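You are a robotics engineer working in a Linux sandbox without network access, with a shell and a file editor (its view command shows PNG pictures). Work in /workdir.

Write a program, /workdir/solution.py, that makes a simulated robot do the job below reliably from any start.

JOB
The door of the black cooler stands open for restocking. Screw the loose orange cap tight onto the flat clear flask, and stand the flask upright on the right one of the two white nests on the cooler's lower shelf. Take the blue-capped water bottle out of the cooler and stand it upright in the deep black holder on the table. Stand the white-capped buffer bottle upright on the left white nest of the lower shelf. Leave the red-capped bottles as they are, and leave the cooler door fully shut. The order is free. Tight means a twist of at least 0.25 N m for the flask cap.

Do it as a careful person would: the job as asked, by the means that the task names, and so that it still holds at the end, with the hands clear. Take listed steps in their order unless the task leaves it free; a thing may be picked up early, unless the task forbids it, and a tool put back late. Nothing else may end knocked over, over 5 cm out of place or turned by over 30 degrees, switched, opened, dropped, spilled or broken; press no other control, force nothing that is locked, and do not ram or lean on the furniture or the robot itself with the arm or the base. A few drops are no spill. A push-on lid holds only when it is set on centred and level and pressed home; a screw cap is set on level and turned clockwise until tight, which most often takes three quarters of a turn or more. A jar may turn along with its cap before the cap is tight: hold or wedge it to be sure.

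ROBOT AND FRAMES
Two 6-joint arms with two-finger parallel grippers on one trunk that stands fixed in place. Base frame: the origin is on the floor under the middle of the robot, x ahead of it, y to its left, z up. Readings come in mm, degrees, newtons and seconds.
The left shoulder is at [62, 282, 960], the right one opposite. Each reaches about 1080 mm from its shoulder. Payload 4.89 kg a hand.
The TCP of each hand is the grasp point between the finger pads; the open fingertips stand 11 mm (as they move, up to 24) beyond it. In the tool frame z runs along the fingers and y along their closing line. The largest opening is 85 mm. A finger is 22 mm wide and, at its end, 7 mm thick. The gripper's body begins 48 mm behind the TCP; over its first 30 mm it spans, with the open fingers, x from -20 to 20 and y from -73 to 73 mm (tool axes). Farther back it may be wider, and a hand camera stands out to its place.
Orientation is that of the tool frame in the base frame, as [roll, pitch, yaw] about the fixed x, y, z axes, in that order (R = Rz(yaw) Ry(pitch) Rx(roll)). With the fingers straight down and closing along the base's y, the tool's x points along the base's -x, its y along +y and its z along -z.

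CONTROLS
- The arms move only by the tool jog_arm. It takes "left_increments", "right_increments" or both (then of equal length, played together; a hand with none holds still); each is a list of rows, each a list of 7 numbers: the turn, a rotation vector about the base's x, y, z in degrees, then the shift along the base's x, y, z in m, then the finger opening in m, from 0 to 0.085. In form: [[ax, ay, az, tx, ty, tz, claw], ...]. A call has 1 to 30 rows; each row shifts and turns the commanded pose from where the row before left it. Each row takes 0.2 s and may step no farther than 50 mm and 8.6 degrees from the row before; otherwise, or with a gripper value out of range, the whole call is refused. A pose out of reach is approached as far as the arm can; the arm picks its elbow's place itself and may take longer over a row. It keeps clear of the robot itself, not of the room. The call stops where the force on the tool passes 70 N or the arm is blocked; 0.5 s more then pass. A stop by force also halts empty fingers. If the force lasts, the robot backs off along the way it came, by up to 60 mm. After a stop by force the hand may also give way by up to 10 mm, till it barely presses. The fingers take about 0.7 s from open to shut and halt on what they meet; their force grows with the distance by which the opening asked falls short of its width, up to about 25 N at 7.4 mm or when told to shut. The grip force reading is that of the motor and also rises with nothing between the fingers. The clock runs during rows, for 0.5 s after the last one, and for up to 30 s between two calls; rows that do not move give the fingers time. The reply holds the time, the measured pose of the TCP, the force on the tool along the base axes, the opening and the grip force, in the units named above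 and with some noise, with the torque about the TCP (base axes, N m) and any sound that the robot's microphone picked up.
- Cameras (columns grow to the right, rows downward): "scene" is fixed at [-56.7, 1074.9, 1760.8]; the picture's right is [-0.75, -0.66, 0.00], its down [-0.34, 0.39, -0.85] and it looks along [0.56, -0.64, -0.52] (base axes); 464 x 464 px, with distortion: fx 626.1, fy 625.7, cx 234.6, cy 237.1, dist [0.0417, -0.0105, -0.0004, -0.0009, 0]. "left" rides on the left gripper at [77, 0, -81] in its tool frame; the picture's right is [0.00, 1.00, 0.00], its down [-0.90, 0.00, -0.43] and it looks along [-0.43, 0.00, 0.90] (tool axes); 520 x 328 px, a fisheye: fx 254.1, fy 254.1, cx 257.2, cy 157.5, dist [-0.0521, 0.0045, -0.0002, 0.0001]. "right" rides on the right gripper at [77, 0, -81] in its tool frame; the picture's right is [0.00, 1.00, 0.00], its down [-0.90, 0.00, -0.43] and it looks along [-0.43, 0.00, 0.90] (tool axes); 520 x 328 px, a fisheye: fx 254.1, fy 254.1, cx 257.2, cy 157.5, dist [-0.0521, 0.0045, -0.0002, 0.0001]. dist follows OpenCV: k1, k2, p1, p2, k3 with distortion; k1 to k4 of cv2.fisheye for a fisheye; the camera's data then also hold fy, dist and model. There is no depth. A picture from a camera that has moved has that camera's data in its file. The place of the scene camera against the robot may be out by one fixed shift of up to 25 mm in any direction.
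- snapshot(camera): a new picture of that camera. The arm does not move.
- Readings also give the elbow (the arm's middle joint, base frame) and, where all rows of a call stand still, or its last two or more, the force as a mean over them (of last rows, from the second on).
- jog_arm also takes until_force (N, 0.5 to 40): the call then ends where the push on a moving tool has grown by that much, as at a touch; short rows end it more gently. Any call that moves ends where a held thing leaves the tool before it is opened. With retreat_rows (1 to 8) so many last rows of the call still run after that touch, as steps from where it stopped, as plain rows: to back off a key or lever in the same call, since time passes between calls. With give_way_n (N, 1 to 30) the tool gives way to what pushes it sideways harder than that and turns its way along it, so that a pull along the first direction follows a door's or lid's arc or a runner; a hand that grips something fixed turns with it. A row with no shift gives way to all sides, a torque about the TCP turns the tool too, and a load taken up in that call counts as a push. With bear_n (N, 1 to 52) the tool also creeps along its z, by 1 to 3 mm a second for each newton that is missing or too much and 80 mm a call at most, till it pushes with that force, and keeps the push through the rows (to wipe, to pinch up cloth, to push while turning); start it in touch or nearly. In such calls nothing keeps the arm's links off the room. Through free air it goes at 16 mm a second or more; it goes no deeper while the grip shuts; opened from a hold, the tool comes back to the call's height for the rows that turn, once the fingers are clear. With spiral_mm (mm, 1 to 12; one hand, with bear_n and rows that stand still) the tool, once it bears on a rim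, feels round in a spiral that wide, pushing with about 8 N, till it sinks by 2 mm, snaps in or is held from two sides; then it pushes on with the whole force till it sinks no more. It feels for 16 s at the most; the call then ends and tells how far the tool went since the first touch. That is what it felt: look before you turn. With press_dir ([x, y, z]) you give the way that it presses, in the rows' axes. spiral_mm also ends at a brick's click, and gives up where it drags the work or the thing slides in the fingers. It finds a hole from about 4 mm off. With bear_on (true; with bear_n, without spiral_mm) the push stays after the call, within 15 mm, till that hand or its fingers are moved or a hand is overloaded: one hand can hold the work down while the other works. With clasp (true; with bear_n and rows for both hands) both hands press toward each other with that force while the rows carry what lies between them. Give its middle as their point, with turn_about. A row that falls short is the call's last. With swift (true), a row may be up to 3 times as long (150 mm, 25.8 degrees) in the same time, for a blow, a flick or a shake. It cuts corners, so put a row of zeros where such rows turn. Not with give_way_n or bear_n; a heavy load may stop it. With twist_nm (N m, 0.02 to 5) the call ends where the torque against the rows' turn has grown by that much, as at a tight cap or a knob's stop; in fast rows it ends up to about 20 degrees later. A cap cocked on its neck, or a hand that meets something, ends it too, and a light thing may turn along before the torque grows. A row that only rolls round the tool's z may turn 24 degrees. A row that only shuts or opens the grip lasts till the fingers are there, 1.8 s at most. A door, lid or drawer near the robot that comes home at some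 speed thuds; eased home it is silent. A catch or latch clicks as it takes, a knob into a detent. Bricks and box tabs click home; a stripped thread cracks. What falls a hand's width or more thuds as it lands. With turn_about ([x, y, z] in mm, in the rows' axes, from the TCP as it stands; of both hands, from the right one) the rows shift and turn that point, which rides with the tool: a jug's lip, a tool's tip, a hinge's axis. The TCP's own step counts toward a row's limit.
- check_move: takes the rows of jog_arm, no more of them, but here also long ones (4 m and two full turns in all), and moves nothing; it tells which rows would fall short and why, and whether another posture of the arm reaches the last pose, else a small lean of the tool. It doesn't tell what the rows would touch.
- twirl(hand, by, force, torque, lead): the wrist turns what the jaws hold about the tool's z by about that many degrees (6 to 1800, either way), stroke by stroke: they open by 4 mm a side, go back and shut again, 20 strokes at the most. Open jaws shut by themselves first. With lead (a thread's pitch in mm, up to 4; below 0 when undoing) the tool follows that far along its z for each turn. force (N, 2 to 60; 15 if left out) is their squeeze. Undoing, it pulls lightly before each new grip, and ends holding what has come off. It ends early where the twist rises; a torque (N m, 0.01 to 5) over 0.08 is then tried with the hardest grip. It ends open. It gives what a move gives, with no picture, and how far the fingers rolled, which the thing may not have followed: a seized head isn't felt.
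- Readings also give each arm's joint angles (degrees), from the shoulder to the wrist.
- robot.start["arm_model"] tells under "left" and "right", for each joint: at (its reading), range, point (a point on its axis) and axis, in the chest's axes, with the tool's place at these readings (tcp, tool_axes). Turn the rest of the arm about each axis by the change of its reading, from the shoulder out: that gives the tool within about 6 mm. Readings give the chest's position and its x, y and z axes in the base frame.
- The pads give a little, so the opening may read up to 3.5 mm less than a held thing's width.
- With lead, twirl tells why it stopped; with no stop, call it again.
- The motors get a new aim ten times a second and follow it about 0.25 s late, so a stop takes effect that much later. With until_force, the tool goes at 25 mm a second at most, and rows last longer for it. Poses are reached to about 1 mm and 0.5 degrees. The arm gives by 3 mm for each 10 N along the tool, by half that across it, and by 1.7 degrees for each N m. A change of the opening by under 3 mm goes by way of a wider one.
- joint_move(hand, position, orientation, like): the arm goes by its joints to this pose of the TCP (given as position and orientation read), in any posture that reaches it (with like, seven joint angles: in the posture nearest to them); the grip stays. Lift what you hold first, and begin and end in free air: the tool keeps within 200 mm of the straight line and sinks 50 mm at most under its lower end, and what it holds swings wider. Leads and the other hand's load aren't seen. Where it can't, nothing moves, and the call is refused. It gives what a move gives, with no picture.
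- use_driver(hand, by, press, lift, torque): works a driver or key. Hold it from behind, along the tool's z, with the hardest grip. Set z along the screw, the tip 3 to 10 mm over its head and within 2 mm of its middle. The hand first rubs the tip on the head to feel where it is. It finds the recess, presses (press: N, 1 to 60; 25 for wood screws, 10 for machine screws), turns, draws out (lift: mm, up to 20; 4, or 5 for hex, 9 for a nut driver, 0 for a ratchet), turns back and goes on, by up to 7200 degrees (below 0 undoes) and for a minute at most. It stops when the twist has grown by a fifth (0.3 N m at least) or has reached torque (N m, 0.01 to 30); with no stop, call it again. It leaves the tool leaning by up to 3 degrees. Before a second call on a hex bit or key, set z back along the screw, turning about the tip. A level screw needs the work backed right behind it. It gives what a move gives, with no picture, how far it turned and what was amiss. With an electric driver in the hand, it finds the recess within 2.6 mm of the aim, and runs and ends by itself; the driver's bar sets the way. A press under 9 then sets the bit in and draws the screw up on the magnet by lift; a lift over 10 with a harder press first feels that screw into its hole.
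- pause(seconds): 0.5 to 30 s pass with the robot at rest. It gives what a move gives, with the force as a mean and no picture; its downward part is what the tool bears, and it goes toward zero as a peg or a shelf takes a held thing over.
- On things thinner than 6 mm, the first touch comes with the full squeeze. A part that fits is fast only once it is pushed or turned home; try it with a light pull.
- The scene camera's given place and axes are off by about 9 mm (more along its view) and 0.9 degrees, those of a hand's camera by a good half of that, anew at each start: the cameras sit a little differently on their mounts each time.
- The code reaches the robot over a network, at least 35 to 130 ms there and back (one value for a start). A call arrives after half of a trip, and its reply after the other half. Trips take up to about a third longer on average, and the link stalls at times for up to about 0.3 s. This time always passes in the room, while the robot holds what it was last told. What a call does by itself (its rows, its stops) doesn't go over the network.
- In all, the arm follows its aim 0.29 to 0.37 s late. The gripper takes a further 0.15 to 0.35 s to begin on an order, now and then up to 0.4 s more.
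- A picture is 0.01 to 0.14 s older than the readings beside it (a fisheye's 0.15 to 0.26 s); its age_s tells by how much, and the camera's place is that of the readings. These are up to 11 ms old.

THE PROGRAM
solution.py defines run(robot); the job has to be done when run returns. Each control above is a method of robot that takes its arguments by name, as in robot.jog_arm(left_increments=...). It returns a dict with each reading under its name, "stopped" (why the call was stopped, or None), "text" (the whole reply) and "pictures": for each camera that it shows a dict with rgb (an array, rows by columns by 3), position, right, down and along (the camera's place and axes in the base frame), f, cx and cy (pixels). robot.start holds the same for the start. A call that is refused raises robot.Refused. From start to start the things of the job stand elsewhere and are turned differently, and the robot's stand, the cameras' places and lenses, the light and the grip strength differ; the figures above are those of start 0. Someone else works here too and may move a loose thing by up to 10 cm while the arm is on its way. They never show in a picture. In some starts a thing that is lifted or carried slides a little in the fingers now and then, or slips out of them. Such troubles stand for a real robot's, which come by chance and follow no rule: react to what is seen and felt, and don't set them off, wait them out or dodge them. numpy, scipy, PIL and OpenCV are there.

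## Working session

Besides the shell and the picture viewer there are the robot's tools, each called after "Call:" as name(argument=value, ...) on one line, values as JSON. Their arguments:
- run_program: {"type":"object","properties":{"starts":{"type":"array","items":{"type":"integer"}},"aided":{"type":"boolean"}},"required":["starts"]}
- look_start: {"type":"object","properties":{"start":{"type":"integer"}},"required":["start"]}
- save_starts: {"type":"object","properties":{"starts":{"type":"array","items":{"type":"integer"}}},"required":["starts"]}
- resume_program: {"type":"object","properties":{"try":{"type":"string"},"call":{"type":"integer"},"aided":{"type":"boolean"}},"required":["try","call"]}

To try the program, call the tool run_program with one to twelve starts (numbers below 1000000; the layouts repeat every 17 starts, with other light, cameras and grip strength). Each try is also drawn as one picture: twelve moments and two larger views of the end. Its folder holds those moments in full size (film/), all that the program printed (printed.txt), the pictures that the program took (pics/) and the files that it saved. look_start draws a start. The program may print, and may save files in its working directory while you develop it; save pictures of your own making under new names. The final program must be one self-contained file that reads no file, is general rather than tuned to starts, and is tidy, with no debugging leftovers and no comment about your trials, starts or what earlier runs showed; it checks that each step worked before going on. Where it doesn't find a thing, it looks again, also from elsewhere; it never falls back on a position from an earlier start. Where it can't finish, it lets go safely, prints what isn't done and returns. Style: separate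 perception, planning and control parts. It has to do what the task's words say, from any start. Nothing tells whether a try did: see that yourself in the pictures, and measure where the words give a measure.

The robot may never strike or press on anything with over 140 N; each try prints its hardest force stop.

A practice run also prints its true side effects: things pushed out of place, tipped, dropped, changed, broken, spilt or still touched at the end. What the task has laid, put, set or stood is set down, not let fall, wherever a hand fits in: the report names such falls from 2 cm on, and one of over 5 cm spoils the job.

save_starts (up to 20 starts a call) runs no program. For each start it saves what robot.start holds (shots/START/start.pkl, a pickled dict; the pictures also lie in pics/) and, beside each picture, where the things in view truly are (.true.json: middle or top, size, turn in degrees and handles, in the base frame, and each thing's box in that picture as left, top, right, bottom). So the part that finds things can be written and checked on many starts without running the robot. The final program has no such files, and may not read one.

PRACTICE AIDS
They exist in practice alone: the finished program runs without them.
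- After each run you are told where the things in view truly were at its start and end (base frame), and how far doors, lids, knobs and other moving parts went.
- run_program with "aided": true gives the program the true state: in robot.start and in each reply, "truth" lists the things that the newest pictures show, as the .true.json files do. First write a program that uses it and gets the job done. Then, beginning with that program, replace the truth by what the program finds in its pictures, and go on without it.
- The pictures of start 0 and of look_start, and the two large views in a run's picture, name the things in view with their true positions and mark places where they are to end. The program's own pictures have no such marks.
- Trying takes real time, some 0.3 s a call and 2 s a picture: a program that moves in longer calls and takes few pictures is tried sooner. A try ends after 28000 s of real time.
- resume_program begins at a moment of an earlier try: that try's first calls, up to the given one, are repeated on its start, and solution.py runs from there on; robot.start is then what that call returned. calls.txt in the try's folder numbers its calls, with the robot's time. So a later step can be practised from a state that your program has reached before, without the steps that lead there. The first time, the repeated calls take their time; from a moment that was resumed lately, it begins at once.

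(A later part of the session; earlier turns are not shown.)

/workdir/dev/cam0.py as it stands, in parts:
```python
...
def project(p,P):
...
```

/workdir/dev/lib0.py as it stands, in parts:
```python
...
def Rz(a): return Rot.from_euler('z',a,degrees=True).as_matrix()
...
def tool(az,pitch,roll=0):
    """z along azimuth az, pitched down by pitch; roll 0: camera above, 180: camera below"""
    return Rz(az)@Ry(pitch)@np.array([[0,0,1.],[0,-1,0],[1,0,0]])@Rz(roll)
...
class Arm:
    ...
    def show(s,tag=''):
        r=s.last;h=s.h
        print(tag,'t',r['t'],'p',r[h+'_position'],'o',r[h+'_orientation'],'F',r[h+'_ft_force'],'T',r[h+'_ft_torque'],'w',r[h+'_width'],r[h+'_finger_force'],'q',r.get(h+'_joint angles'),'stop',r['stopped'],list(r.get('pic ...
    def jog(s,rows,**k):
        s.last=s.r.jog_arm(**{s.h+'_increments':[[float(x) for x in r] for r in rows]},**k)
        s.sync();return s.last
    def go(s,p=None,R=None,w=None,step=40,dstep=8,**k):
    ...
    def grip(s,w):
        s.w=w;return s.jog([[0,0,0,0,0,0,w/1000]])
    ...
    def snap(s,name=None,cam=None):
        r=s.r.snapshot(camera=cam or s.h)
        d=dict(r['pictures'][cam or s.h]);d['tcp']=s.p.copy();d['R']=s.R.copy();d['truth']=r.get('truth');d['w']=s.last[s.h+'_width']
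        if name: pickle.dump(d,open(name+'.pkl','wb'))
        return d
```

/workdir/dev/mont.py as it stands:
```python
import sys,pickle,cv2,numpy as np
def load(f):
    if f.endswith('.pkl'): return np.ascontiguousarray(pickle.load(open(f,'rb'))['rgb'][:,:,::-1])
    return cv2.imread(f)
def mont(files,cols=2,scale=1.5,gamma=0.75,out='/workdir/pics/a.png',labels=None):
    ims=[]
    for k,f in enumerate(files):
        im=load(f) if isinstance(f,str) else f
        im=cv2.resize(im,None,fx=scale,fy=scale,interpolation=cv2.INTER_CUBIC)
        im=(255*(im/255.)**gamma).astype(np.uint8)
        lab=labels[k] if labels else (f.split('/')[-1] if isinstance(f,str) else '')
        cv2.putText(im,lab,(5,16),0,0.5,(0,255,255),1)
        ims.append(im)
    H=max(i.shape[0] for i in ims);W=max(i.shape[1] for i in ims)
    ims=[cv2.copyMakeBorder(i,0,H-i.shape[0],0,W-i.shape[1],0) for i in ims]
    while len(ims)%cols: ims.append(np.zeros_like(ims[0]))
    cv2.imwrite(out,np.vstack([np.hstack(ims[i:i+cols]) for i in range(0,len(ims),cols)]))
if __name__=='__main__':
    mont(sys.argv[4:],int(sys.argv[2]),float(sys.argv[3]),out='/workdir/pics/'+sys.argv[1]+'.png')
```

View /workdir/pics/a.png

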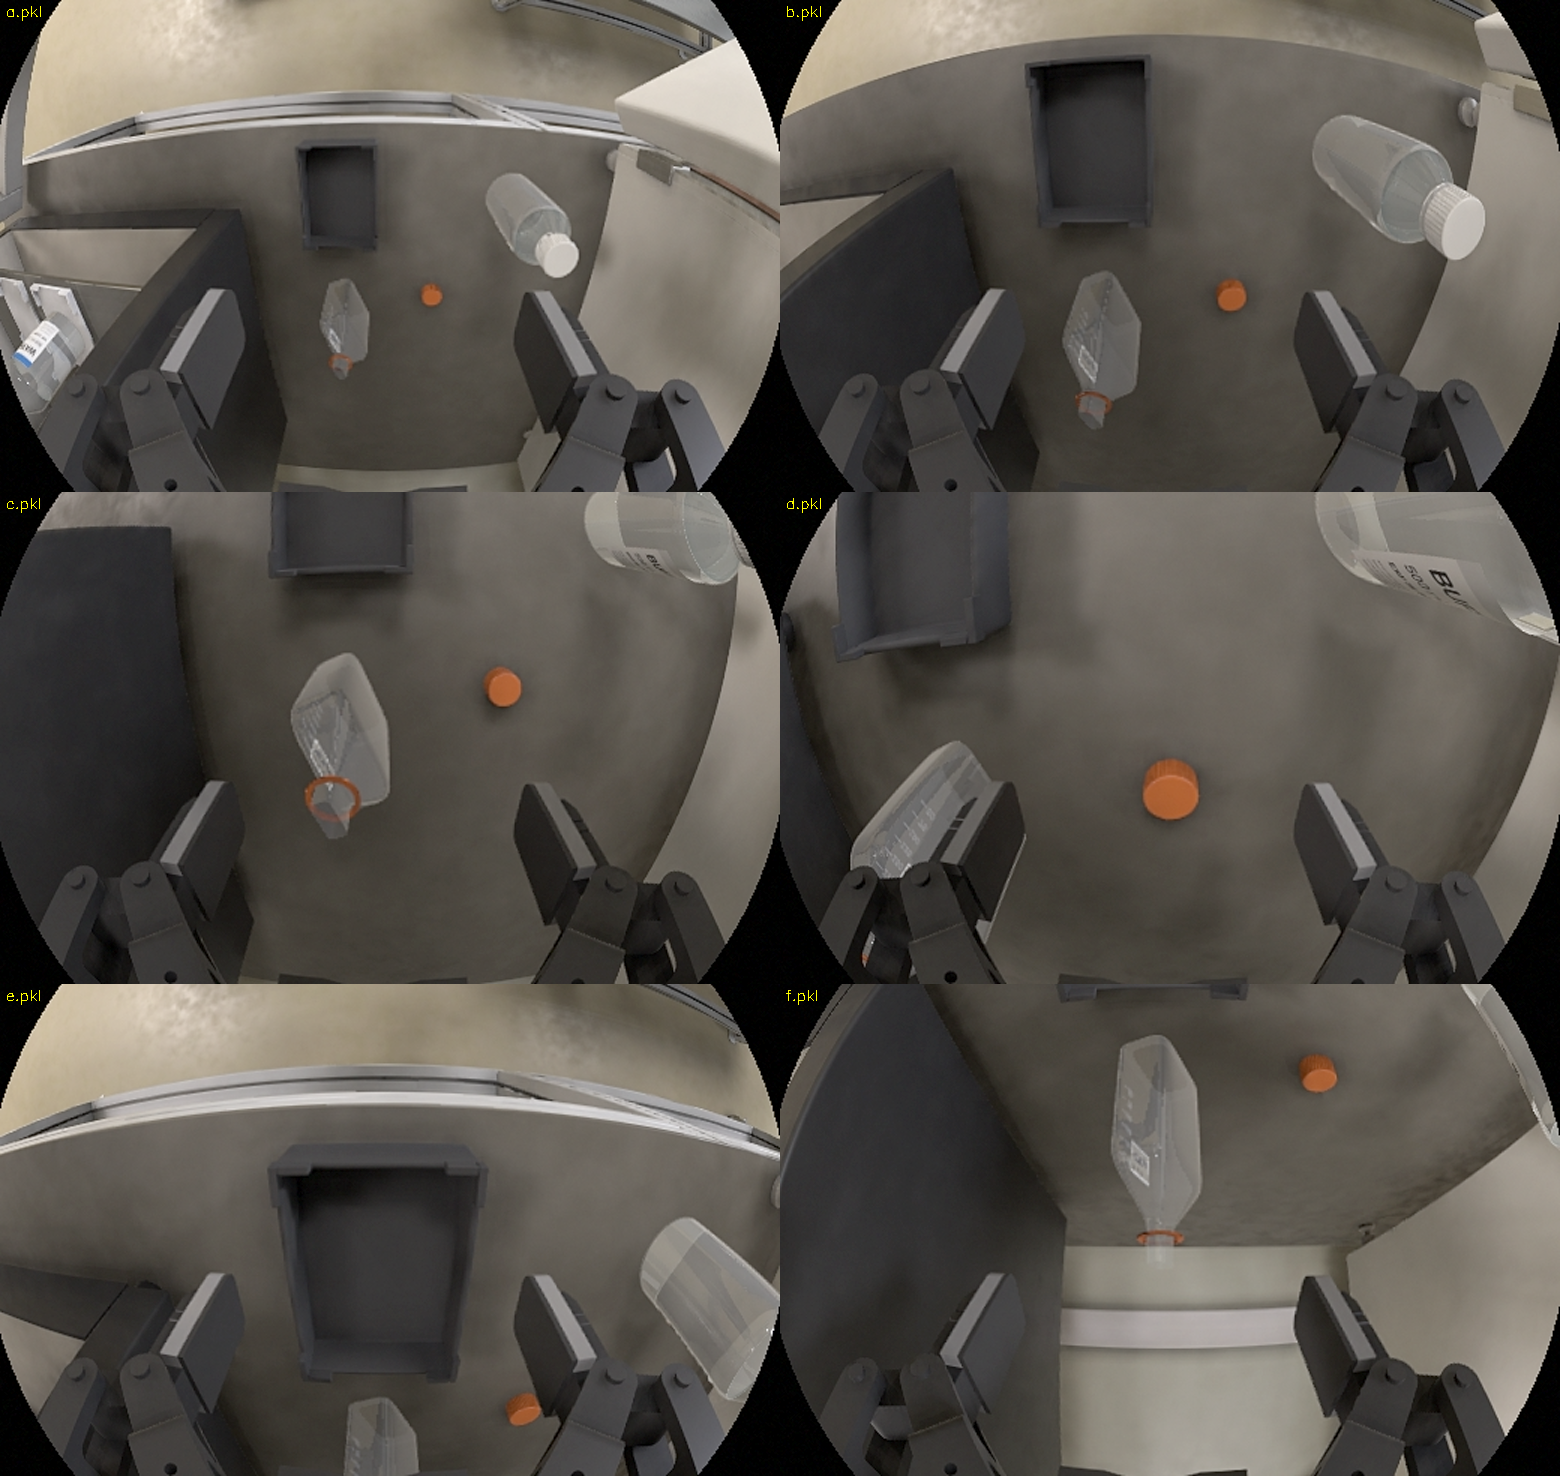

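View /workdir/pics/b.png

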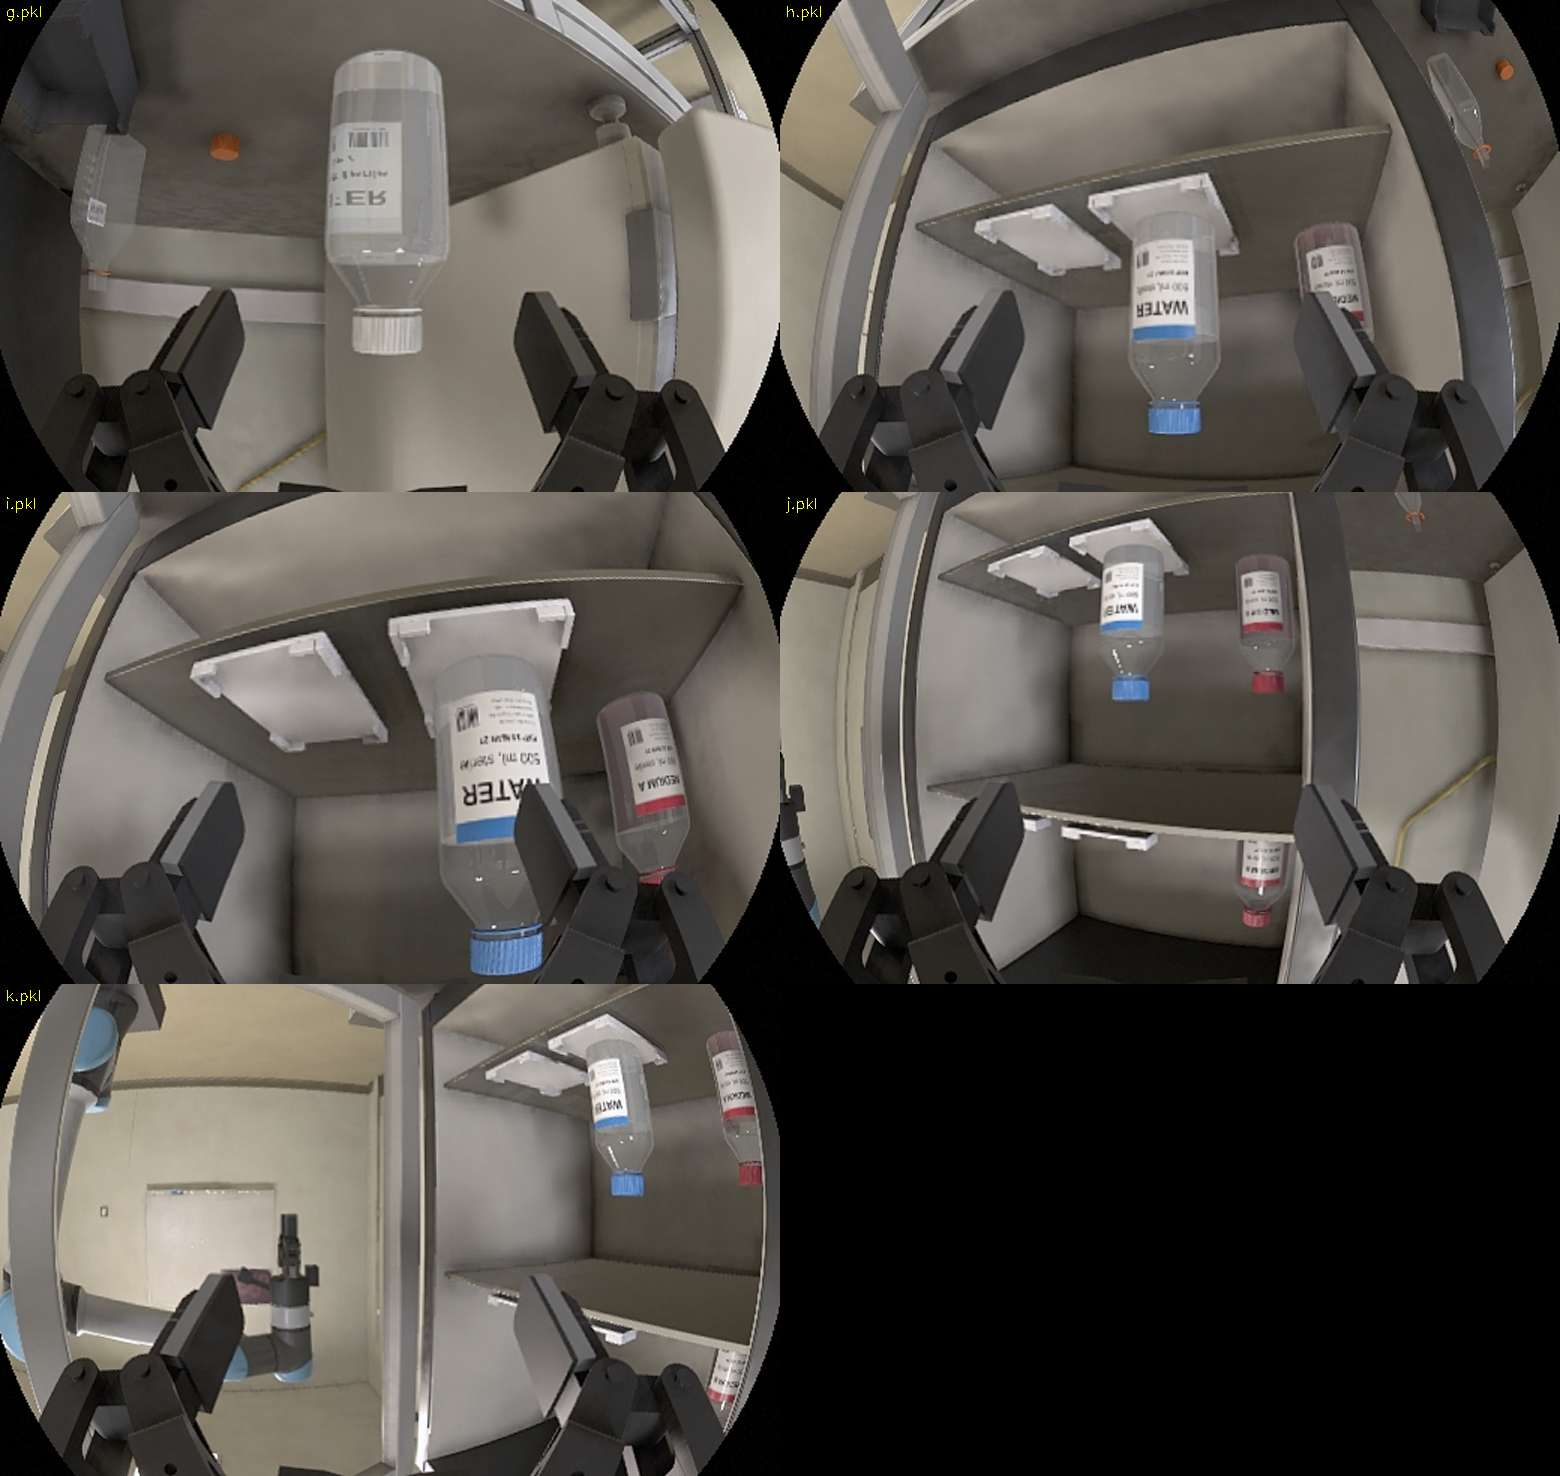

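```bash
cd /workdir/dev; cat > crop.py <<'E'
import pickle,cv2,numpy as np
from mont import load
def crop(f,x0,y0,x1,y1,s,gamma=0.7,tick=10):
    im=load(f) if isinstance(f,str) else f
    im=cv2.resize(im[y0:y1,x0:x1],None,fx=s,fy=s,interpolation=cv2.INTER_CUBIC)
    im=(255*(im/255.)**gamma).astype(np.uint8)
    for x in range((x0//tick+1)*tick,x1,tick):
        u=int((x-x0+.5)*s);cv2.line(im,(u,0),(u,6),(0,255,0));cv2.putText(im,str(x),(u-12,18),0,0.35,(0,255,0))
    for y in range((y0//tick+1)*tick,y1,tick):
        u=int((y-y0+.5)*s);cv2.line(im,(0,u),(6,u),(0,255,0));cv2.putText(im,str(y),(8,u+4),0,0.35,(0,255,0))
    return im
def row(ims,out='/workdir/pics/a.png'):
    H=max(i.shape[0] for i in ims)
    cv2.imwrite(out,np.hstack([cv2.copyMakeBorder(i,0,H-i.shape[0],0,4,0) for i in ims]))
E
python3 - <<'E'
from crop import *
R='../runs/003_start0/'
row([crop(R+'f.pkl',205,25,295,200,4),crop(R+'c.pkl',180,95,275,240,5),crop(R+'d.pkl',230,170,290,230,7)])
E
```

```text
(no output)
```

View /workdir/pics/a.png

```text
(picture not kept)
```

```bash
cd /workdir/dev; cat > fit0.py <<'E'
import pickle,cv2,numpy as np
from scipy.optimize import least_squares
from scipy.spatial.transform import Rotation as Rot
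from cam0 import project
np.set_printoptions(precision=2,suppress=True,linewidth=200)
R='../runs/003_start0/'
V={k:pickle.load(open(R+k+'.pkl','rb')) for k in 'abcdefghijk'}
def corr(p,c):
    q=dict(p);M=np.array([p['right'],p['down'],p['along']]).T
    M2=M@Rot.from_rotvec(c[3:],degrees=True).as_matrix()
    q['position']=np.array(p['position'])+M@c[:3];q['right'],q['down'],q['along']=M2.T
    return q
def cyl(c,r,z0,z1,n=48):
    a=np.linspace(0,2*np.pi,n,endpoint=False)
    return np.array([[c[0]+r*np.cos(t),c[1]+r*np.sin(t),z] for z in (z0,z1) for t in a])
A=np.linspace(0,2*np.pi,16,endpoint=False);D=np.stack([np.cos(A),np.sin(A)],1)
def support(p,kind,near,rad):
    im=cv2.resize(p['rgb'].astype(np.float32),None,fx=4,fy=4,interpolation=cv2.INTER_CUBIC)
    s=im[...,0]-im[...,2] if kind=='o' else im[...,2]-im[...,0]
    Y,X=np.mgrid[:s.shape[0],:s.shape[1]];X=(X+.5)/4-.5;Y=(Y+.5)/4-.5
    w=np.hypot(X-near[0],Y-near[1])<rad
    bg=np.median(s[w&(np.hypot(X-near[0],Y-near[1])>rad-2)]);hi=np.percentile(s[w],97)
    m=w&(s>bg+0.42*(hi-bg))
    return (np.stack([X[m],Y[m]],1)@D.T).max(0)
if __name__=='__main__':
    for k in 'abk':
        p=V[k];print(p['R'].T@(p['position']-p['tcp']),p['R'].T@p['along'],p['R'].T@p['right'])
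    obs=[]
    for k in 'abcdfgh':
        p=V[k];uv=project(p,cyl((842,497),14,800,816));obs.append((k,0,support(p,'o',uv.mean(0),np.ptp(uv,axis=0).max()*.5+9)))
    for k in 'abcfh':
        p=V[k];uv=project(p,cyl((867,376),14,938,940));obs.append((k,1,support(p,'o',uv.mean(0),np.ptp(uv,axis=0).max()*.5+9)))
    for k in 'hjk':
        p=V[k];uv=project(p,cyl((800,0),20,1174,1194));obs.append((k,2,support(p,'b',uv.mean(0),np.ptp(uv,axis=0).max()*.5+12)))
    def res(x):
        o=[x[:3]/5*.3,x[3:6]/.5*.3]
        M=[cyl(x[6:8],x[8],800,x[9]),cyl((867,376),x[10],x[11],x[12]),cyl((800,0),x[13],x[14],x[15])]
        for k,i,s in obs: o.append((project(corr(V[k],x[:6]),M[i])@D.T).max(0)-s)
        return np.concatenate(o)
    r=least_squares(res,[0,0,0,0,0,0,842,497,14,816,14,938,940,20,1174,1194],loss='soft_l1',f_scale=.5)
    print(r.x);print(r.fun[6:].reshape(-1,16).std(1)); np.save('c0.npy',r.x[:6])
E
python3 fit0.py
```

```text
[ 76.14   0.56 -80.17] [-0.43 -0.    0.9 ] [0. 1. 0.]
[ 76.24   0.7  -79.97] [-0.43 -0.    0.9 ] [0. 1. 0.]
[ 77.88   0.92 -81.33] [-0.43  0.    0.9 ] [ 0.  1. -0.]
[   2.13    4.4     6.65   -0.11    0.14   -0.15  849.67  500.26   14.63  813.13   14.98  935.58  936.64   18.99 1169.03 1192.25]
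[0.25 0.33 0.91 0.59 0.62 0.71 0.41 0.45 0.38 1.05 0.63 0.59 1.15 0.84 0.45]
```

```bash
cd /workdir/dev; python3 - <<'E'
from fit0 import *
from crop import *
for k in 'dg': print(k,[(t['name'],t.get('centre',t.get('top')),t.get('size')) for t in V[k]['truth']])
c=np.load('c0.npy')
def draw(im,p,segs,s,x0=0,y0=0,col=(0,255,0)):
    for a,b in segs:
        P=np.linspace(a,b,12);uv=(project(p,P)+.5-[x0,y0])*s-.5
        cv2.polylines(im,[np.round(uv*16).astype(np.int32)],False,col,1,cv2.LINE_AA,4)
def rect(cx,cy,hx,hy,z):
    P=[(cx-hx,cy-hy,z),(cx+hx,cy-hy,z),(cx+hx,cy+hy,z),(cx-hx,cy+hy,z)]
    return [(P[i],P[(i+1)%4]) for i in range(4)]
ims=[]
for k,b,s in (('b',(150,25,265,165),6),('e',(165,95,335,280),4.5)):
    im=crop(R+k+'.pkl',*b,s,gamma=0.5);p=corr(V[k],c)
    draw(im,p,rect(690,372,65,44,806),s,b[0],b[1])
    ims.append(im)
row(ims)
E
```

```text
d [('culture flask', [867.0, 376.0, 878.0], [82.0, 39.0, 156.0]), ('lower right cooler nest', [800.0, -135.0, 1015.0], [88.0, 130.0]), ('sterile water bottle', [800.0, 0.0, 1103.0], [74.0, 74.0, 176.0]), ('deep plate holder seat', [690.0, 372.0, 806.0], [88.0, 130.0]), ('buffer bottle', [697.0, 603.0, 888.0], [74.0, 74.0, 176.0]), ('lower left cooler nest', [800.0, 0.0, 1015.0], [88.0, 130.0]), ('cooler door', [408.0, -206.0, 1289.0], None), ('flask cap', [850.0, 500.0, 808.0], [29.0, 29.0, 17.0]), ('bottle cap', [697.0, 603.0, 969.0], [40.0, 40.0, 20.0]), ('deep plate holder', [690.0, 372.0, 821.0], [98.0, 140.0, 42.0]), ('medium bottle', [900.0, 145.0, 1089.0], [74.0, 74.0, 176.0])]
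g [('culture flask', [867.0, 376.0, 878.0], [82.0, 39.0, 156.0]), ('lower right cooler nest', [800.0, -135.0, 1015.0], [88.0, 130.0]), ('sterile water bottle', [800.0, 0.0, 1103.0], [74.0, 74.0, 176.0]), ('deep plate holder seat', [690.0, 372.0, 806.0], [88.0, 130.0]), ('buffer bottle', [697.0, 603.0, 888.0], [74.0, 74.0, 176.0]), ('lower left cooler nest', [800.0, 0.0, 1015.0], [88.0, 130.0]), ('cooler door', [408.0, -206.0, 1289.0], None), ('bottle cap', [697.0, 603.0, 969.0], [40.0, 40.0, 20.0]), ('deep plate holder', [690.0, 372.0, 821.0], [98.0, 140.0, 42.0]), ('flask cap', [850.0, 500.0, 808.0], [29.0, 29.0, 17.0])]
```

View /workdir/pics/a.png

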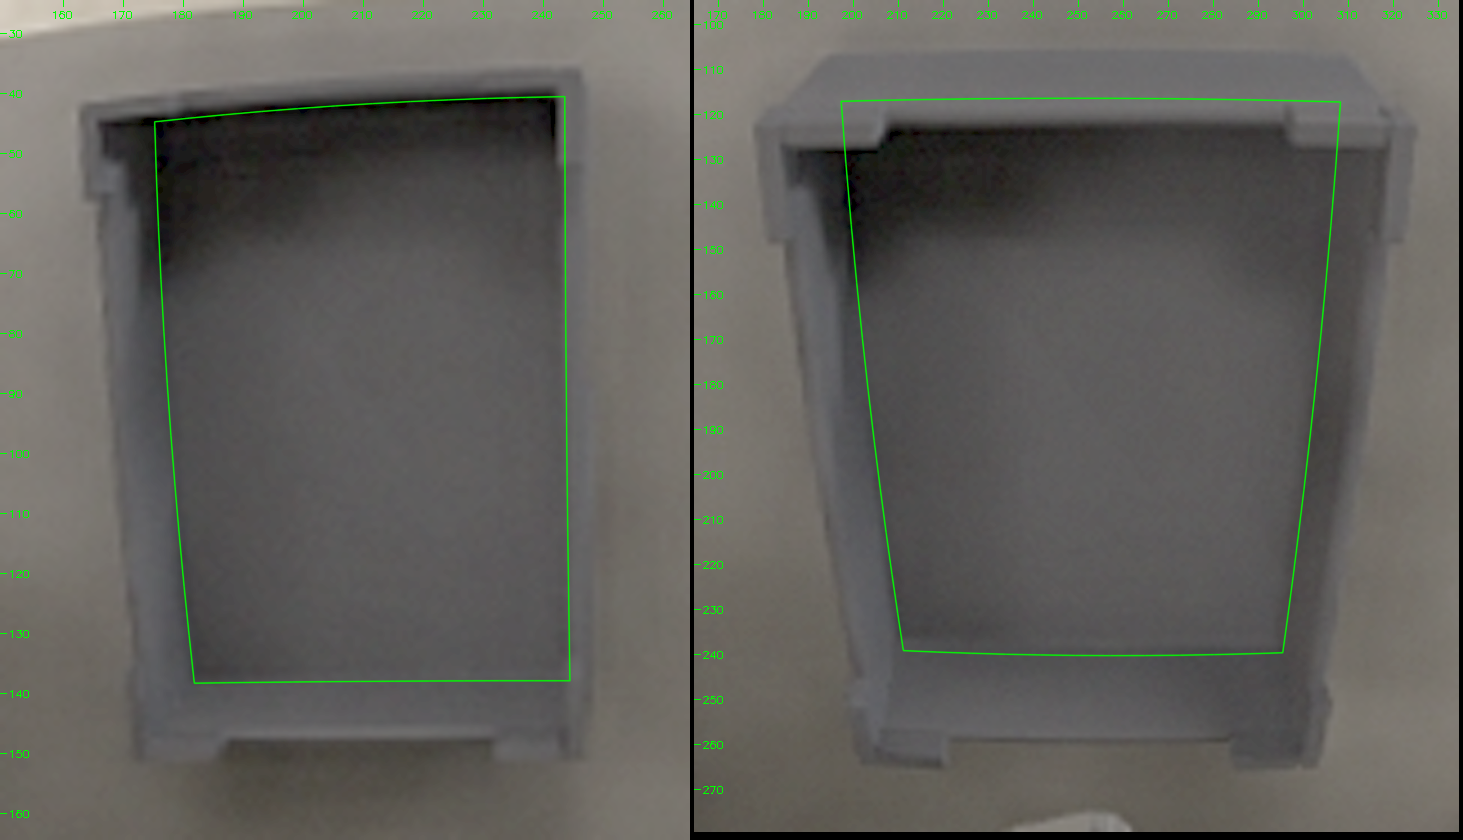

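```bash
cd /workdir/dev; cat >> lib0.py <<'E'
def T(r,name):
    for t in r.get('truth') or []:
        if t['name']==name: return t
def tr(r,*names):
    for n in names:
        t=T(r,n);print('   ',n,t and {k:v for k,v in t.items() if k not in('name','size','box')})
def extra(r):
    std=('t:','left_','right_','chest','left joints','right joints')
    print('   TEXT',[l for l in r['text'].split('\n') if not l.startswith(std)])
def down(yaw): return Rz(yaw)@tool(0,90,180)
E
cat > ex2.py <<'E'
def run(robot):
    L=Arm(robot,'left')
    L.go((700,430,1080),down(0));L.go((800,480,1050),down(0));r=robot.snapshot(camera='left')
    c=np.array(T(r,'flask cap')['centre']);f=np.array(T(r,'culture flask')['centre'])
    L.go((c[0],c[1],1020),down(90),w=50);L.go((c[0],c[1],850));L.go((c[0],c[1],827),step=10);L.show()
    L.grip(0);L.show();extra(L.last)
    L.go((c[0],c[1],1010));L.show();L.snap('held');tr(L.last,'flask cap')
    L.go((f[0],f[1],1000),down(170));robot.pause(seconds=.5);L.show();d=L.snap('above');tr(d,'flask cap')
    L.go((f[0],f[1],960),step=2,until_force=3);L.show();extra(L.last);d=L.snap('on');tr(d,'flask cap','culture flask')
    for i in range(11):
        L.jog([[0,0,-10,0,0,0,0]]*3,bear_n=15,twist_nm=0.4);L.show(i);extra(L.last);tr(L.last,'flask cap','culture flask')
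        if L.last['stopped']: break
    L.snap('end')
    L.grip(60);L.go(L.p+[0,0,50]);d=L.snap('end2');tr(d,'flask cap','culture flask')
E
cat lib0.py ex2.py > ../solution.py
```

```text
(no output)
```

Call:
run_program(starts=[0], aided=true)

```text
start 0: the program ran to its end; ended at 41 s after 29 calls; force stops 0; side effects: none; picture: runs/004_start0/film.png
truly, at the start (base frame, mm): culture flask middle [867.0, 376.0, 878.0], turned 23.0 degrees; lower right cooler nest top [800.0, -135.0, 1015.0], turned -90.0 degrees; sterile water bottle middle [800.0, 0.0, 1103.0], turned -90.0 degrees; deep plate holder seat top [690.0, 372.0, 806.0], turned -90.0 degrees; buffer bottle middle [697.0, 603.0, 888.0], turned 81.0 degrees; lower left cooler nest top [800.0, 0.0, 1015.0], turned -90.0 degrees; cooler door middle [408.0, -206.0, 1289.0], turned to 65.0 degrees (shut 0.0, open 120.0)
truly, at the end (base frame, mm): culture flask middle [869.0, 377.0, 878.0], turned -36.0 degrees; lower right cooler nest top [800.0, -135.0, 1015.0], turned -90.0 degrees; sterile water bottle middle [800.0, 0.0, 1103.0], turned -90.0 degrees; deep plate holder seat top [690.0, 372.0, 806.0], turned -90.0 degrees; buffer bottle middle [697.0, 603.0, 888.0], turned 81.0 degrees; lower left cooler nest top [800.0, 0.0, 1015.0], turned -90.0 degrees; cooler door middle [408.0, -206.0, 1289.0], turned to 65.0 degrees (shut 0.0, open 120.0); flask cap middle [869.0, 377.0, 951.0], turned 20.0 degrees; medium bottle middle [900.0, 145.0, 1089.0], turned -86.0 degrees; deep plate holder middle [690.0, 372.0, 821.0], turned -90.0 degrees; bottle cap middle [900.0, 145.0, 1170.0], turned -86.0 degrees; bottle cap middle [697.0, 603.0, 969.0], turned 81.0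 degrees; bottle cap middle [800.0, 0.0, 1184.0], turned -90.0 degrees
truly, parts that move: cooler door turns from 0 (shut) to 120 (open) degrees: 65 at the start, 65 to 65 on the way, 65 at the end
 o [-180.0, 0.1, 170.2] F [0.6, -0.4, 12.6] T [0.09, 0.09, 0.0] w 28.4 24.6 q [-6.4, 46.6, 0.0, 49.3, 95.9, 90.0, -16.2] stop None []
   TEXT []
    flask cap {'centre': [868.0, 376.0, 953.0], 'yaw': 171.0, 'tilt': 0, 'foot_top_z': [944.0, 961.0]}
    culture flask {'centre': [868.0, 376.0, 878.0], 'yaw': -15.0, 'tilt': 0, 'foot_top_z': [800.0, 956.0]}
6 t 31.8 p [868.6, 375.9, 970.2] o [-179.9, 0.0, 140.2] F [0.4, 0.2, 14.7] T [0.11, 0.08, 0.01] w 28.4 25.0 q [-6.4, 46.7, 0.0, 49.0, 95.6, 89.9, -46.2] stop None []
   TEXT []
    flask cap {'centre': [868.0, 376.0, 952.0], 'yaw': 141.0, 'tilt': 0, 'foot_top_z': [944.0, 961.0]}
    culture flask {'centre': [868.0, 376.0, 878.0], 'yaw': -15.0, 'tilt': 0, 'foot_top_z': [800.0, 956.0]}
7 t 33.2 p [868.1, 375.9, 970.2] o [179.8, 0.0, 110.2] F [0.9, -0.4, 12.6] T [0.03, 0.12, 0.01] w 28.4 24.6 q [-6.4, 46.4, 0.0, 49.6, 96.2, 90.0, -76.3] stop None []
   TEXT []
    flask cap {'centre': [868.0, 376.0, 952.0], 'yaw': 110.0, 'tilt': 0, 'foot_top_z': [943.0, 961.0]}
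    culture flask {'centre': [868.0, 376.0, 878.0], 'yaw': -15.0, 'tilt': 0, 'foot_top_z': [800.0, 956.0]}
8 t 34.7 p [868.3, 376.1, 969.9] o [179.9, 0.0, 80.2] F [0.5, -0.8, 13.9] T [-0.02, 0.1, 0.06] w 28.4 24.6 q [-6.4, 46.5, 0.0, 49.5, 96.1, 89.9, -106.2] stop None []
   TEXT []
    flask cap {'centre': [868.0, 376.0, 952.0], 'yaw': 81.0, 'tilt': 0, 'foot_top_z': [943.0, 960.0]}
    culture flask {'centre': [868.0, 376.0, 878.0], 'yaw': -16.0, 'tilt': 0, 'foot_top_z': [800.0, 956.0]}
9 t 36.1 p [868.0, 376.2, 969.5] o [179.8, -0.1, 50.3] F [0.4, -1.0, 15.6] T [-0.03, 0.12, 0.03] w 28.4 24.6 q [-6.4, 46.4, 0.0, 49.8, 96.4, 90.0, -136.1] stop None []
   TEXT []
    flask cap {'centre': [868.0, 376.0, 951.0], 'yaw': 51.0, 'tilt': 0, 'foot_top_z': [943.0, 960.0]}
    culture flask {'centre': [868.0, 376.0, 878.0], 'yaw': -16.0, 'tilt': 0, 'foot_top_z': [800.0, 956.0]}
10 t 37.5 p [868.5, 376.1, 969.4] o [-179.8, -0.4, 20.3] F [0.5, 0.1, 15.0] T [-0.11, 0.0, 0.15] w 28.4 25.2 q [-6.3, 46.5, 0.0, 49.7, 96.5, 90.3, -166.0] stop None []
   TEXT []
    flask cap {'centre': [869.0, 376.0, 951.0], 'yaw': 21.0, 'tilt': 0, 'foot_top_z': [943.0, 960.0]}
    culture flask {'centre': [869.0, 376.0, 878.0], 'yaw': -35.0, 'tilt': 0, 'foot_top_z': [800.0, 956.0]}
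    flask cap {'centre': [869.0, 377.0, 951.0], 'yaw': 20.0, 'tilt': 0, 'foot_top_z': [943.0, 960.0]}
    culture flask {'centre': [869.0, 377.0, 878.0], 'yaw': -36.0, 'tilt': 0, 'foot_top_z': [800.0, 956.0]}
```

```bash
cd /workdir/dev; R=../runs/004_start0; head -36 $R/printed.txt | cut -c1-210; python3 mont.py a 2 1.4 $R/{held,above,on,end2}.pkl
```

```text
 t 10.9 p [849.8, 500.3, 826.9] o [179.8, 0.2, -90.3] F [-0.5, 0.7, -0.6] T [0.01, 0.01, 0.01] w 50.3 0.1 q [-15.4, 50.2, 0.0, 64.3, 114.4, 90.2, 74.3] stop None []
 t 13.2 p [849.8, 500.2, 826.9] o [179.8, 0.2, -90.1] F [0.6, -1.1, 0.3] T [0.01, 0.01, 0.06] w 28.4 25.0 q [-15.4, 50.2, 0.0, 64.3, 114.4, 90.2, 74.5] stop None []
   TEXT []
 t 14.9 p [849.6, 500.3, 1009.7] o [179.8, 0.2, -90.1] F [-1.4, 0.2, 0.5] T [0.0, 0.03, -0.01] w 28.4 24.8 q [-15.5, 43.3, 0.0, 49.3, 92.4, 90.2, 74.5] stop None []
    flask cap {'centre': [849.0, 500.0, 991.0], 'yaw': -90.0, 'tilt': 0, 'foot_top_z': [983.0, 1000.0]}
 t 18.0 p [867.2, 375.7, 1000.1] o [-179.8, 0.2, -9.9] F [-0.1, -0.3, 0.3] T [-0.01, 0.02, -0.01] w 28.4 24.5 q [-6.4, 46.1, 0.0, 45.8, 91.7, 90.2, 163.8] stop None []
    flask cap {'centre': [867.0, 376.0, 982.0], 'yaw': -10.0, 'tilt': 0, 'foot_top_z': [973.0, 990.0]}
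 t 22.0 p [867.8, 375.8, 982.8] o [-179.9, 0.2, -9.9] F [0.6, 0.1, 0.6] T [-0.01, -0.01, 0.02] w 28.4 24.5 q [-6.4, 46.4, 0.0, 47.8, 94.0, 90.2, 163.7] stop stopped in row 12 (left hand): the force on the tool 
   TEXT ["stopped in row 12 (left hand): the force on the tool changed by as much as was asked; the commanded pose now lies on the row's line, as far along as the tool got"]
    flask cap {'centre': [868.0, 376.0, 965.0], 'yaw': -10.0, 'tilt': 0, 'foot_top_z': [956.0, 973.0]}
    culture flask {'centre': [867.0, 376.0, 878.0], 'yaw': 23.0, 'tilt': 0, 'foot_top_z': [800.0, 956.0]}
0 t 23.5 p [867.9, 376.1, 982.3] o [-179.7, 0.2, -39.7] F [-1.1, 0.6, 14.3] T [0.03, 0.21, 0.06] w 28.4 24.8 q [-6.3, 46.3, 0.0, 48.0, 94.4, 90.3, 134.0] stop None []
   TEXT []
    flask cap {'centre': [868.0, 376.0, 964.0], 'yaw': -39.0, 'tilt': 1, 'foot_top_z': [955.0, 973.0]}
    culture flask {'centre': [867.0, 379.0, 878.0], 'yaw': 12.0, 'tilt': 0, 'foot_top_z': [800.0, 956.0]}
1 t 24.8 p [867.9, 376.0, 972.1] o [-179.7, -0.1, -69.9] F [0.0, -0.3, 2.1] T [-0.05, -0.03, 0.02] w 28.4 25.3 q [-6.4, 46.2, 0.0, 49.6, 96.1, 90.0, 103.7] stop None []
   TEXT []
    flask cap {'centre': [868.0, 376.0, 954.0], 'yaw': -70.0, 'tilt': 0, 'foot_top_z': [945.0, 963.0]}
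    culture flask {'centre': [868.0, 376.0, 878.0], 'yaw': -13.0, 'tilt': 0, 'foot_top_z': [800.0, 956.0]}
2 t 26.2 p [868.1, 376.1, 971.6] o [-179.7, -0.1, -99.7] F [0.0, 0.3, 14.3] T [-0.03, 0.22, 0.03] w 28.4 24.5 q [-6.5, 46.4, 0.0, 49.5, 96.1, 89.8, 73.8] stop None []
   TEXT []
    flask cap {'centre': [868.0, 376.0, 954.0], 'yaw': -99.0, 'tilt': 0, 'foot_top_z': [945.0, 962.0]}
    culture flask {'centre': [868.0, 376.0, 878.0], 'yaw': -14.0, 'tilt': 0, 'foot_top_z': [800.0, 956.0]}
3 t 27.6 p [868.2, 375.8, 971.6] o [-179.9, -0.1, -129.8] F [-0.2, -1.0, 15.8] T [0.0, 0.22, 0.06] w 28.4 24.5 q [-6.5, 46.5, 0.0, 49.2, 95.8, 89.8, 43.8] stop None []
   TEXT []
    flask cap {'centre': [868.0, 376.0, 953.0], 'yaw': -129.0, 'tilt': 0, 'foot_top_z': [945.0, 962.0]}
    culture flask {'centre': [868.0, 376.0, 878.0], 'yaw': -14.0, 'tilt': 0, 'foot_top_z': [800.0, 956.0]}
4 t 28.9 p [868.1, 375.5, 971.2] o [-180.0, 0.1, -159.9] F [0.8, 1.0, 15.9] T [0.04, 0.15, 0.03] w 28.4 24.3 q [-6.4, 46.5, 0.0, 49.3, 95.9, 90.0, 13.7] stop None []
   TEXT []
    flask cap {'centre': [868.0, 376.0, 953.0], 'yaw': -160.0, 'tilt': 0, 'foot_top_z': [944.0, 962.0]}
    culture flask {'centre': [868.0, 376.0, 878.0], 'yaw': -14.0, 'tilt': 0, 'foot_top_z': [800.0, 956.0]}
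5 t 30.4 p [868.3, 375.8, 970.6] o [-180.0, 0.1, 170.2] F [0.6, -0.4, 12.6] T [0.09, 0.09, 0.0] w 28.4 24.6 q [-6.4, 46.6, 0.0, 49.3, 95.9, 90.0, -16.2] stop None []
   TEXT []
    flask cap {'centre': [868.0, 376.0, 953.0], 'yaw': 171.0, 'tilt': 0, 'foot_top_z': [944.0, 961.0]}
    culture flask {'centre': [868.0, 376.0, 878.0], 'yaw': -15.0, 'tilt': 0, 'foot_top_z': [800.0, 956.0]}
6 t 31.8 p [868.6, 375.9, 970.2] o [-179.9, 0.0, 140.2] F [0.4, 0.2, 14.7] T [0.11, 0.08, 0.01] w 28.4 25.0 q [-6.4, 46.7, 0.0, 49.0, 95.6, 89.9, -46.2] stop None []
```

View /workdir/pics/a.png

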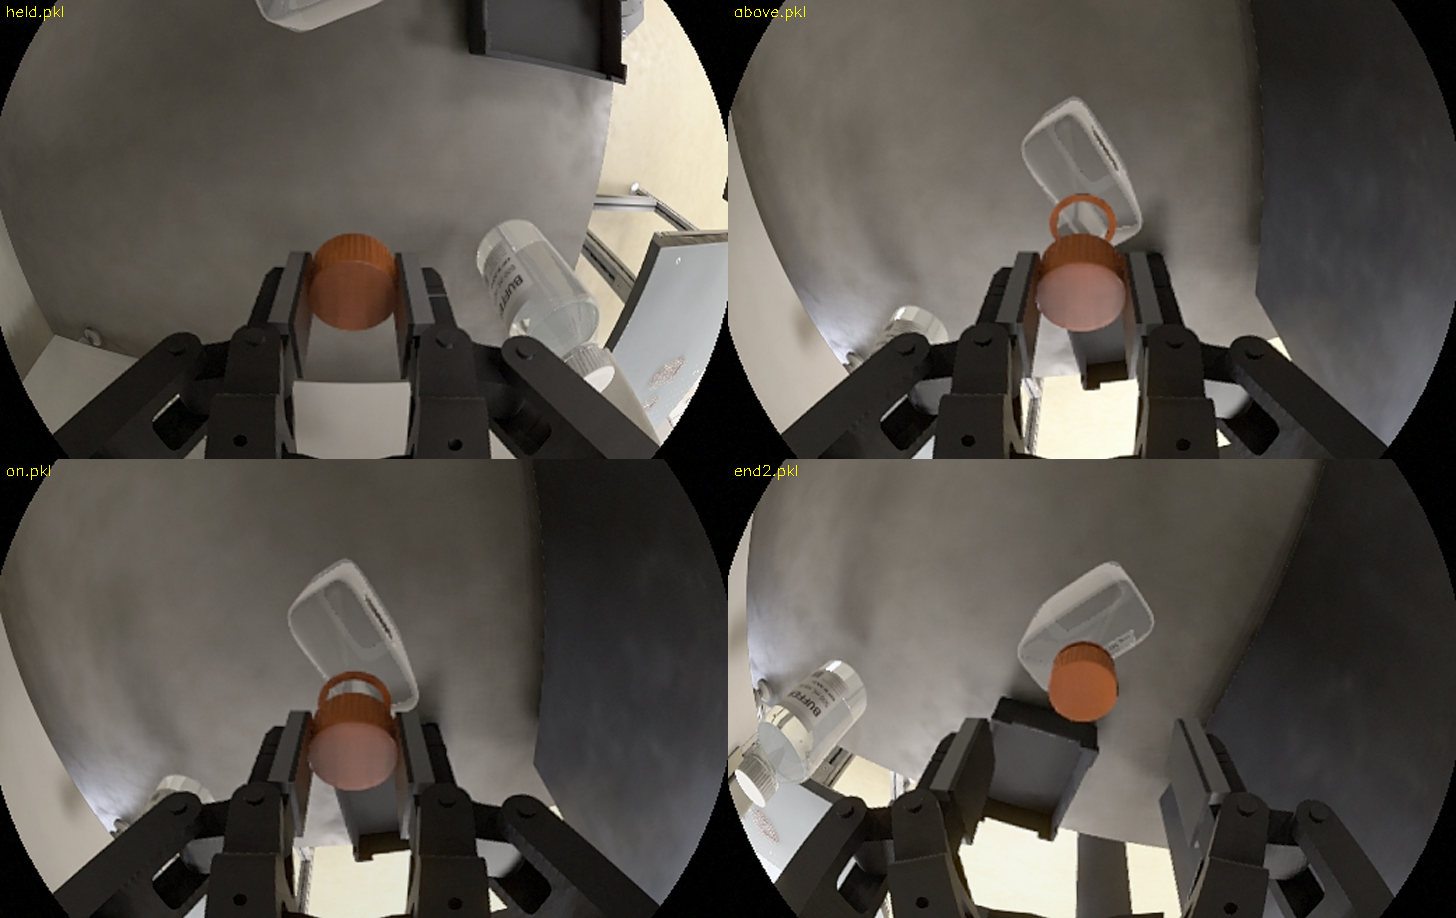

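```bash
cd /workdir/dev; tail -12 ../runs/004_start0/calls.txt; cat > ex3.py <<'E'
def run(robot):
    L=Arm(robot,'left');L.show();L.w=0
    L.jog([[0,0,0,0,0,0,0]]*5,bear_n=40);L.show();tr(L.last,'flask cap','culture flask')
    for i in range(16):
        L.jog([[0,0,-4,0,0,0,0]]*1+[[0]*7]*2,bear_n=40,bear_on=True);L.show(i);extra(L.last);tr(L.last,'flask cap','culture flask')
        if L.last['stopped'] or L.last['left_ft_torque'][2]>0.5: break
    L.grip(60);L.go(L.p+[0,0,60]);tr(L.last,'flask cap','culture flask')
    L.go((690,372,1030),down(0),w=0);L.go((690,372,845));L.show()
    L.go((640,372,845),step=3,until_force=15);L.show();extra(L.last);d=L.snap();tr(d,'deep plate holder')
    L.go((690,372,845));L.go((690,372,1000))
E
cat lib0.py ex3.py > ../solution.py
```

```text
18 27.6 s jog_arm
19 28.9 s jog_arm
20 30.4 s jog_arm
21 31.8 s jog_arm
22 33.2 s jog_arm
23 34.7 s jog_arm
24 36.1 s jog_arm
25 37.5 s jog_arm
26 37.5 s snapshot
27 39.8 s jog_arm
28 40.9 s jog_arm
29 41.0 s snapshot
```

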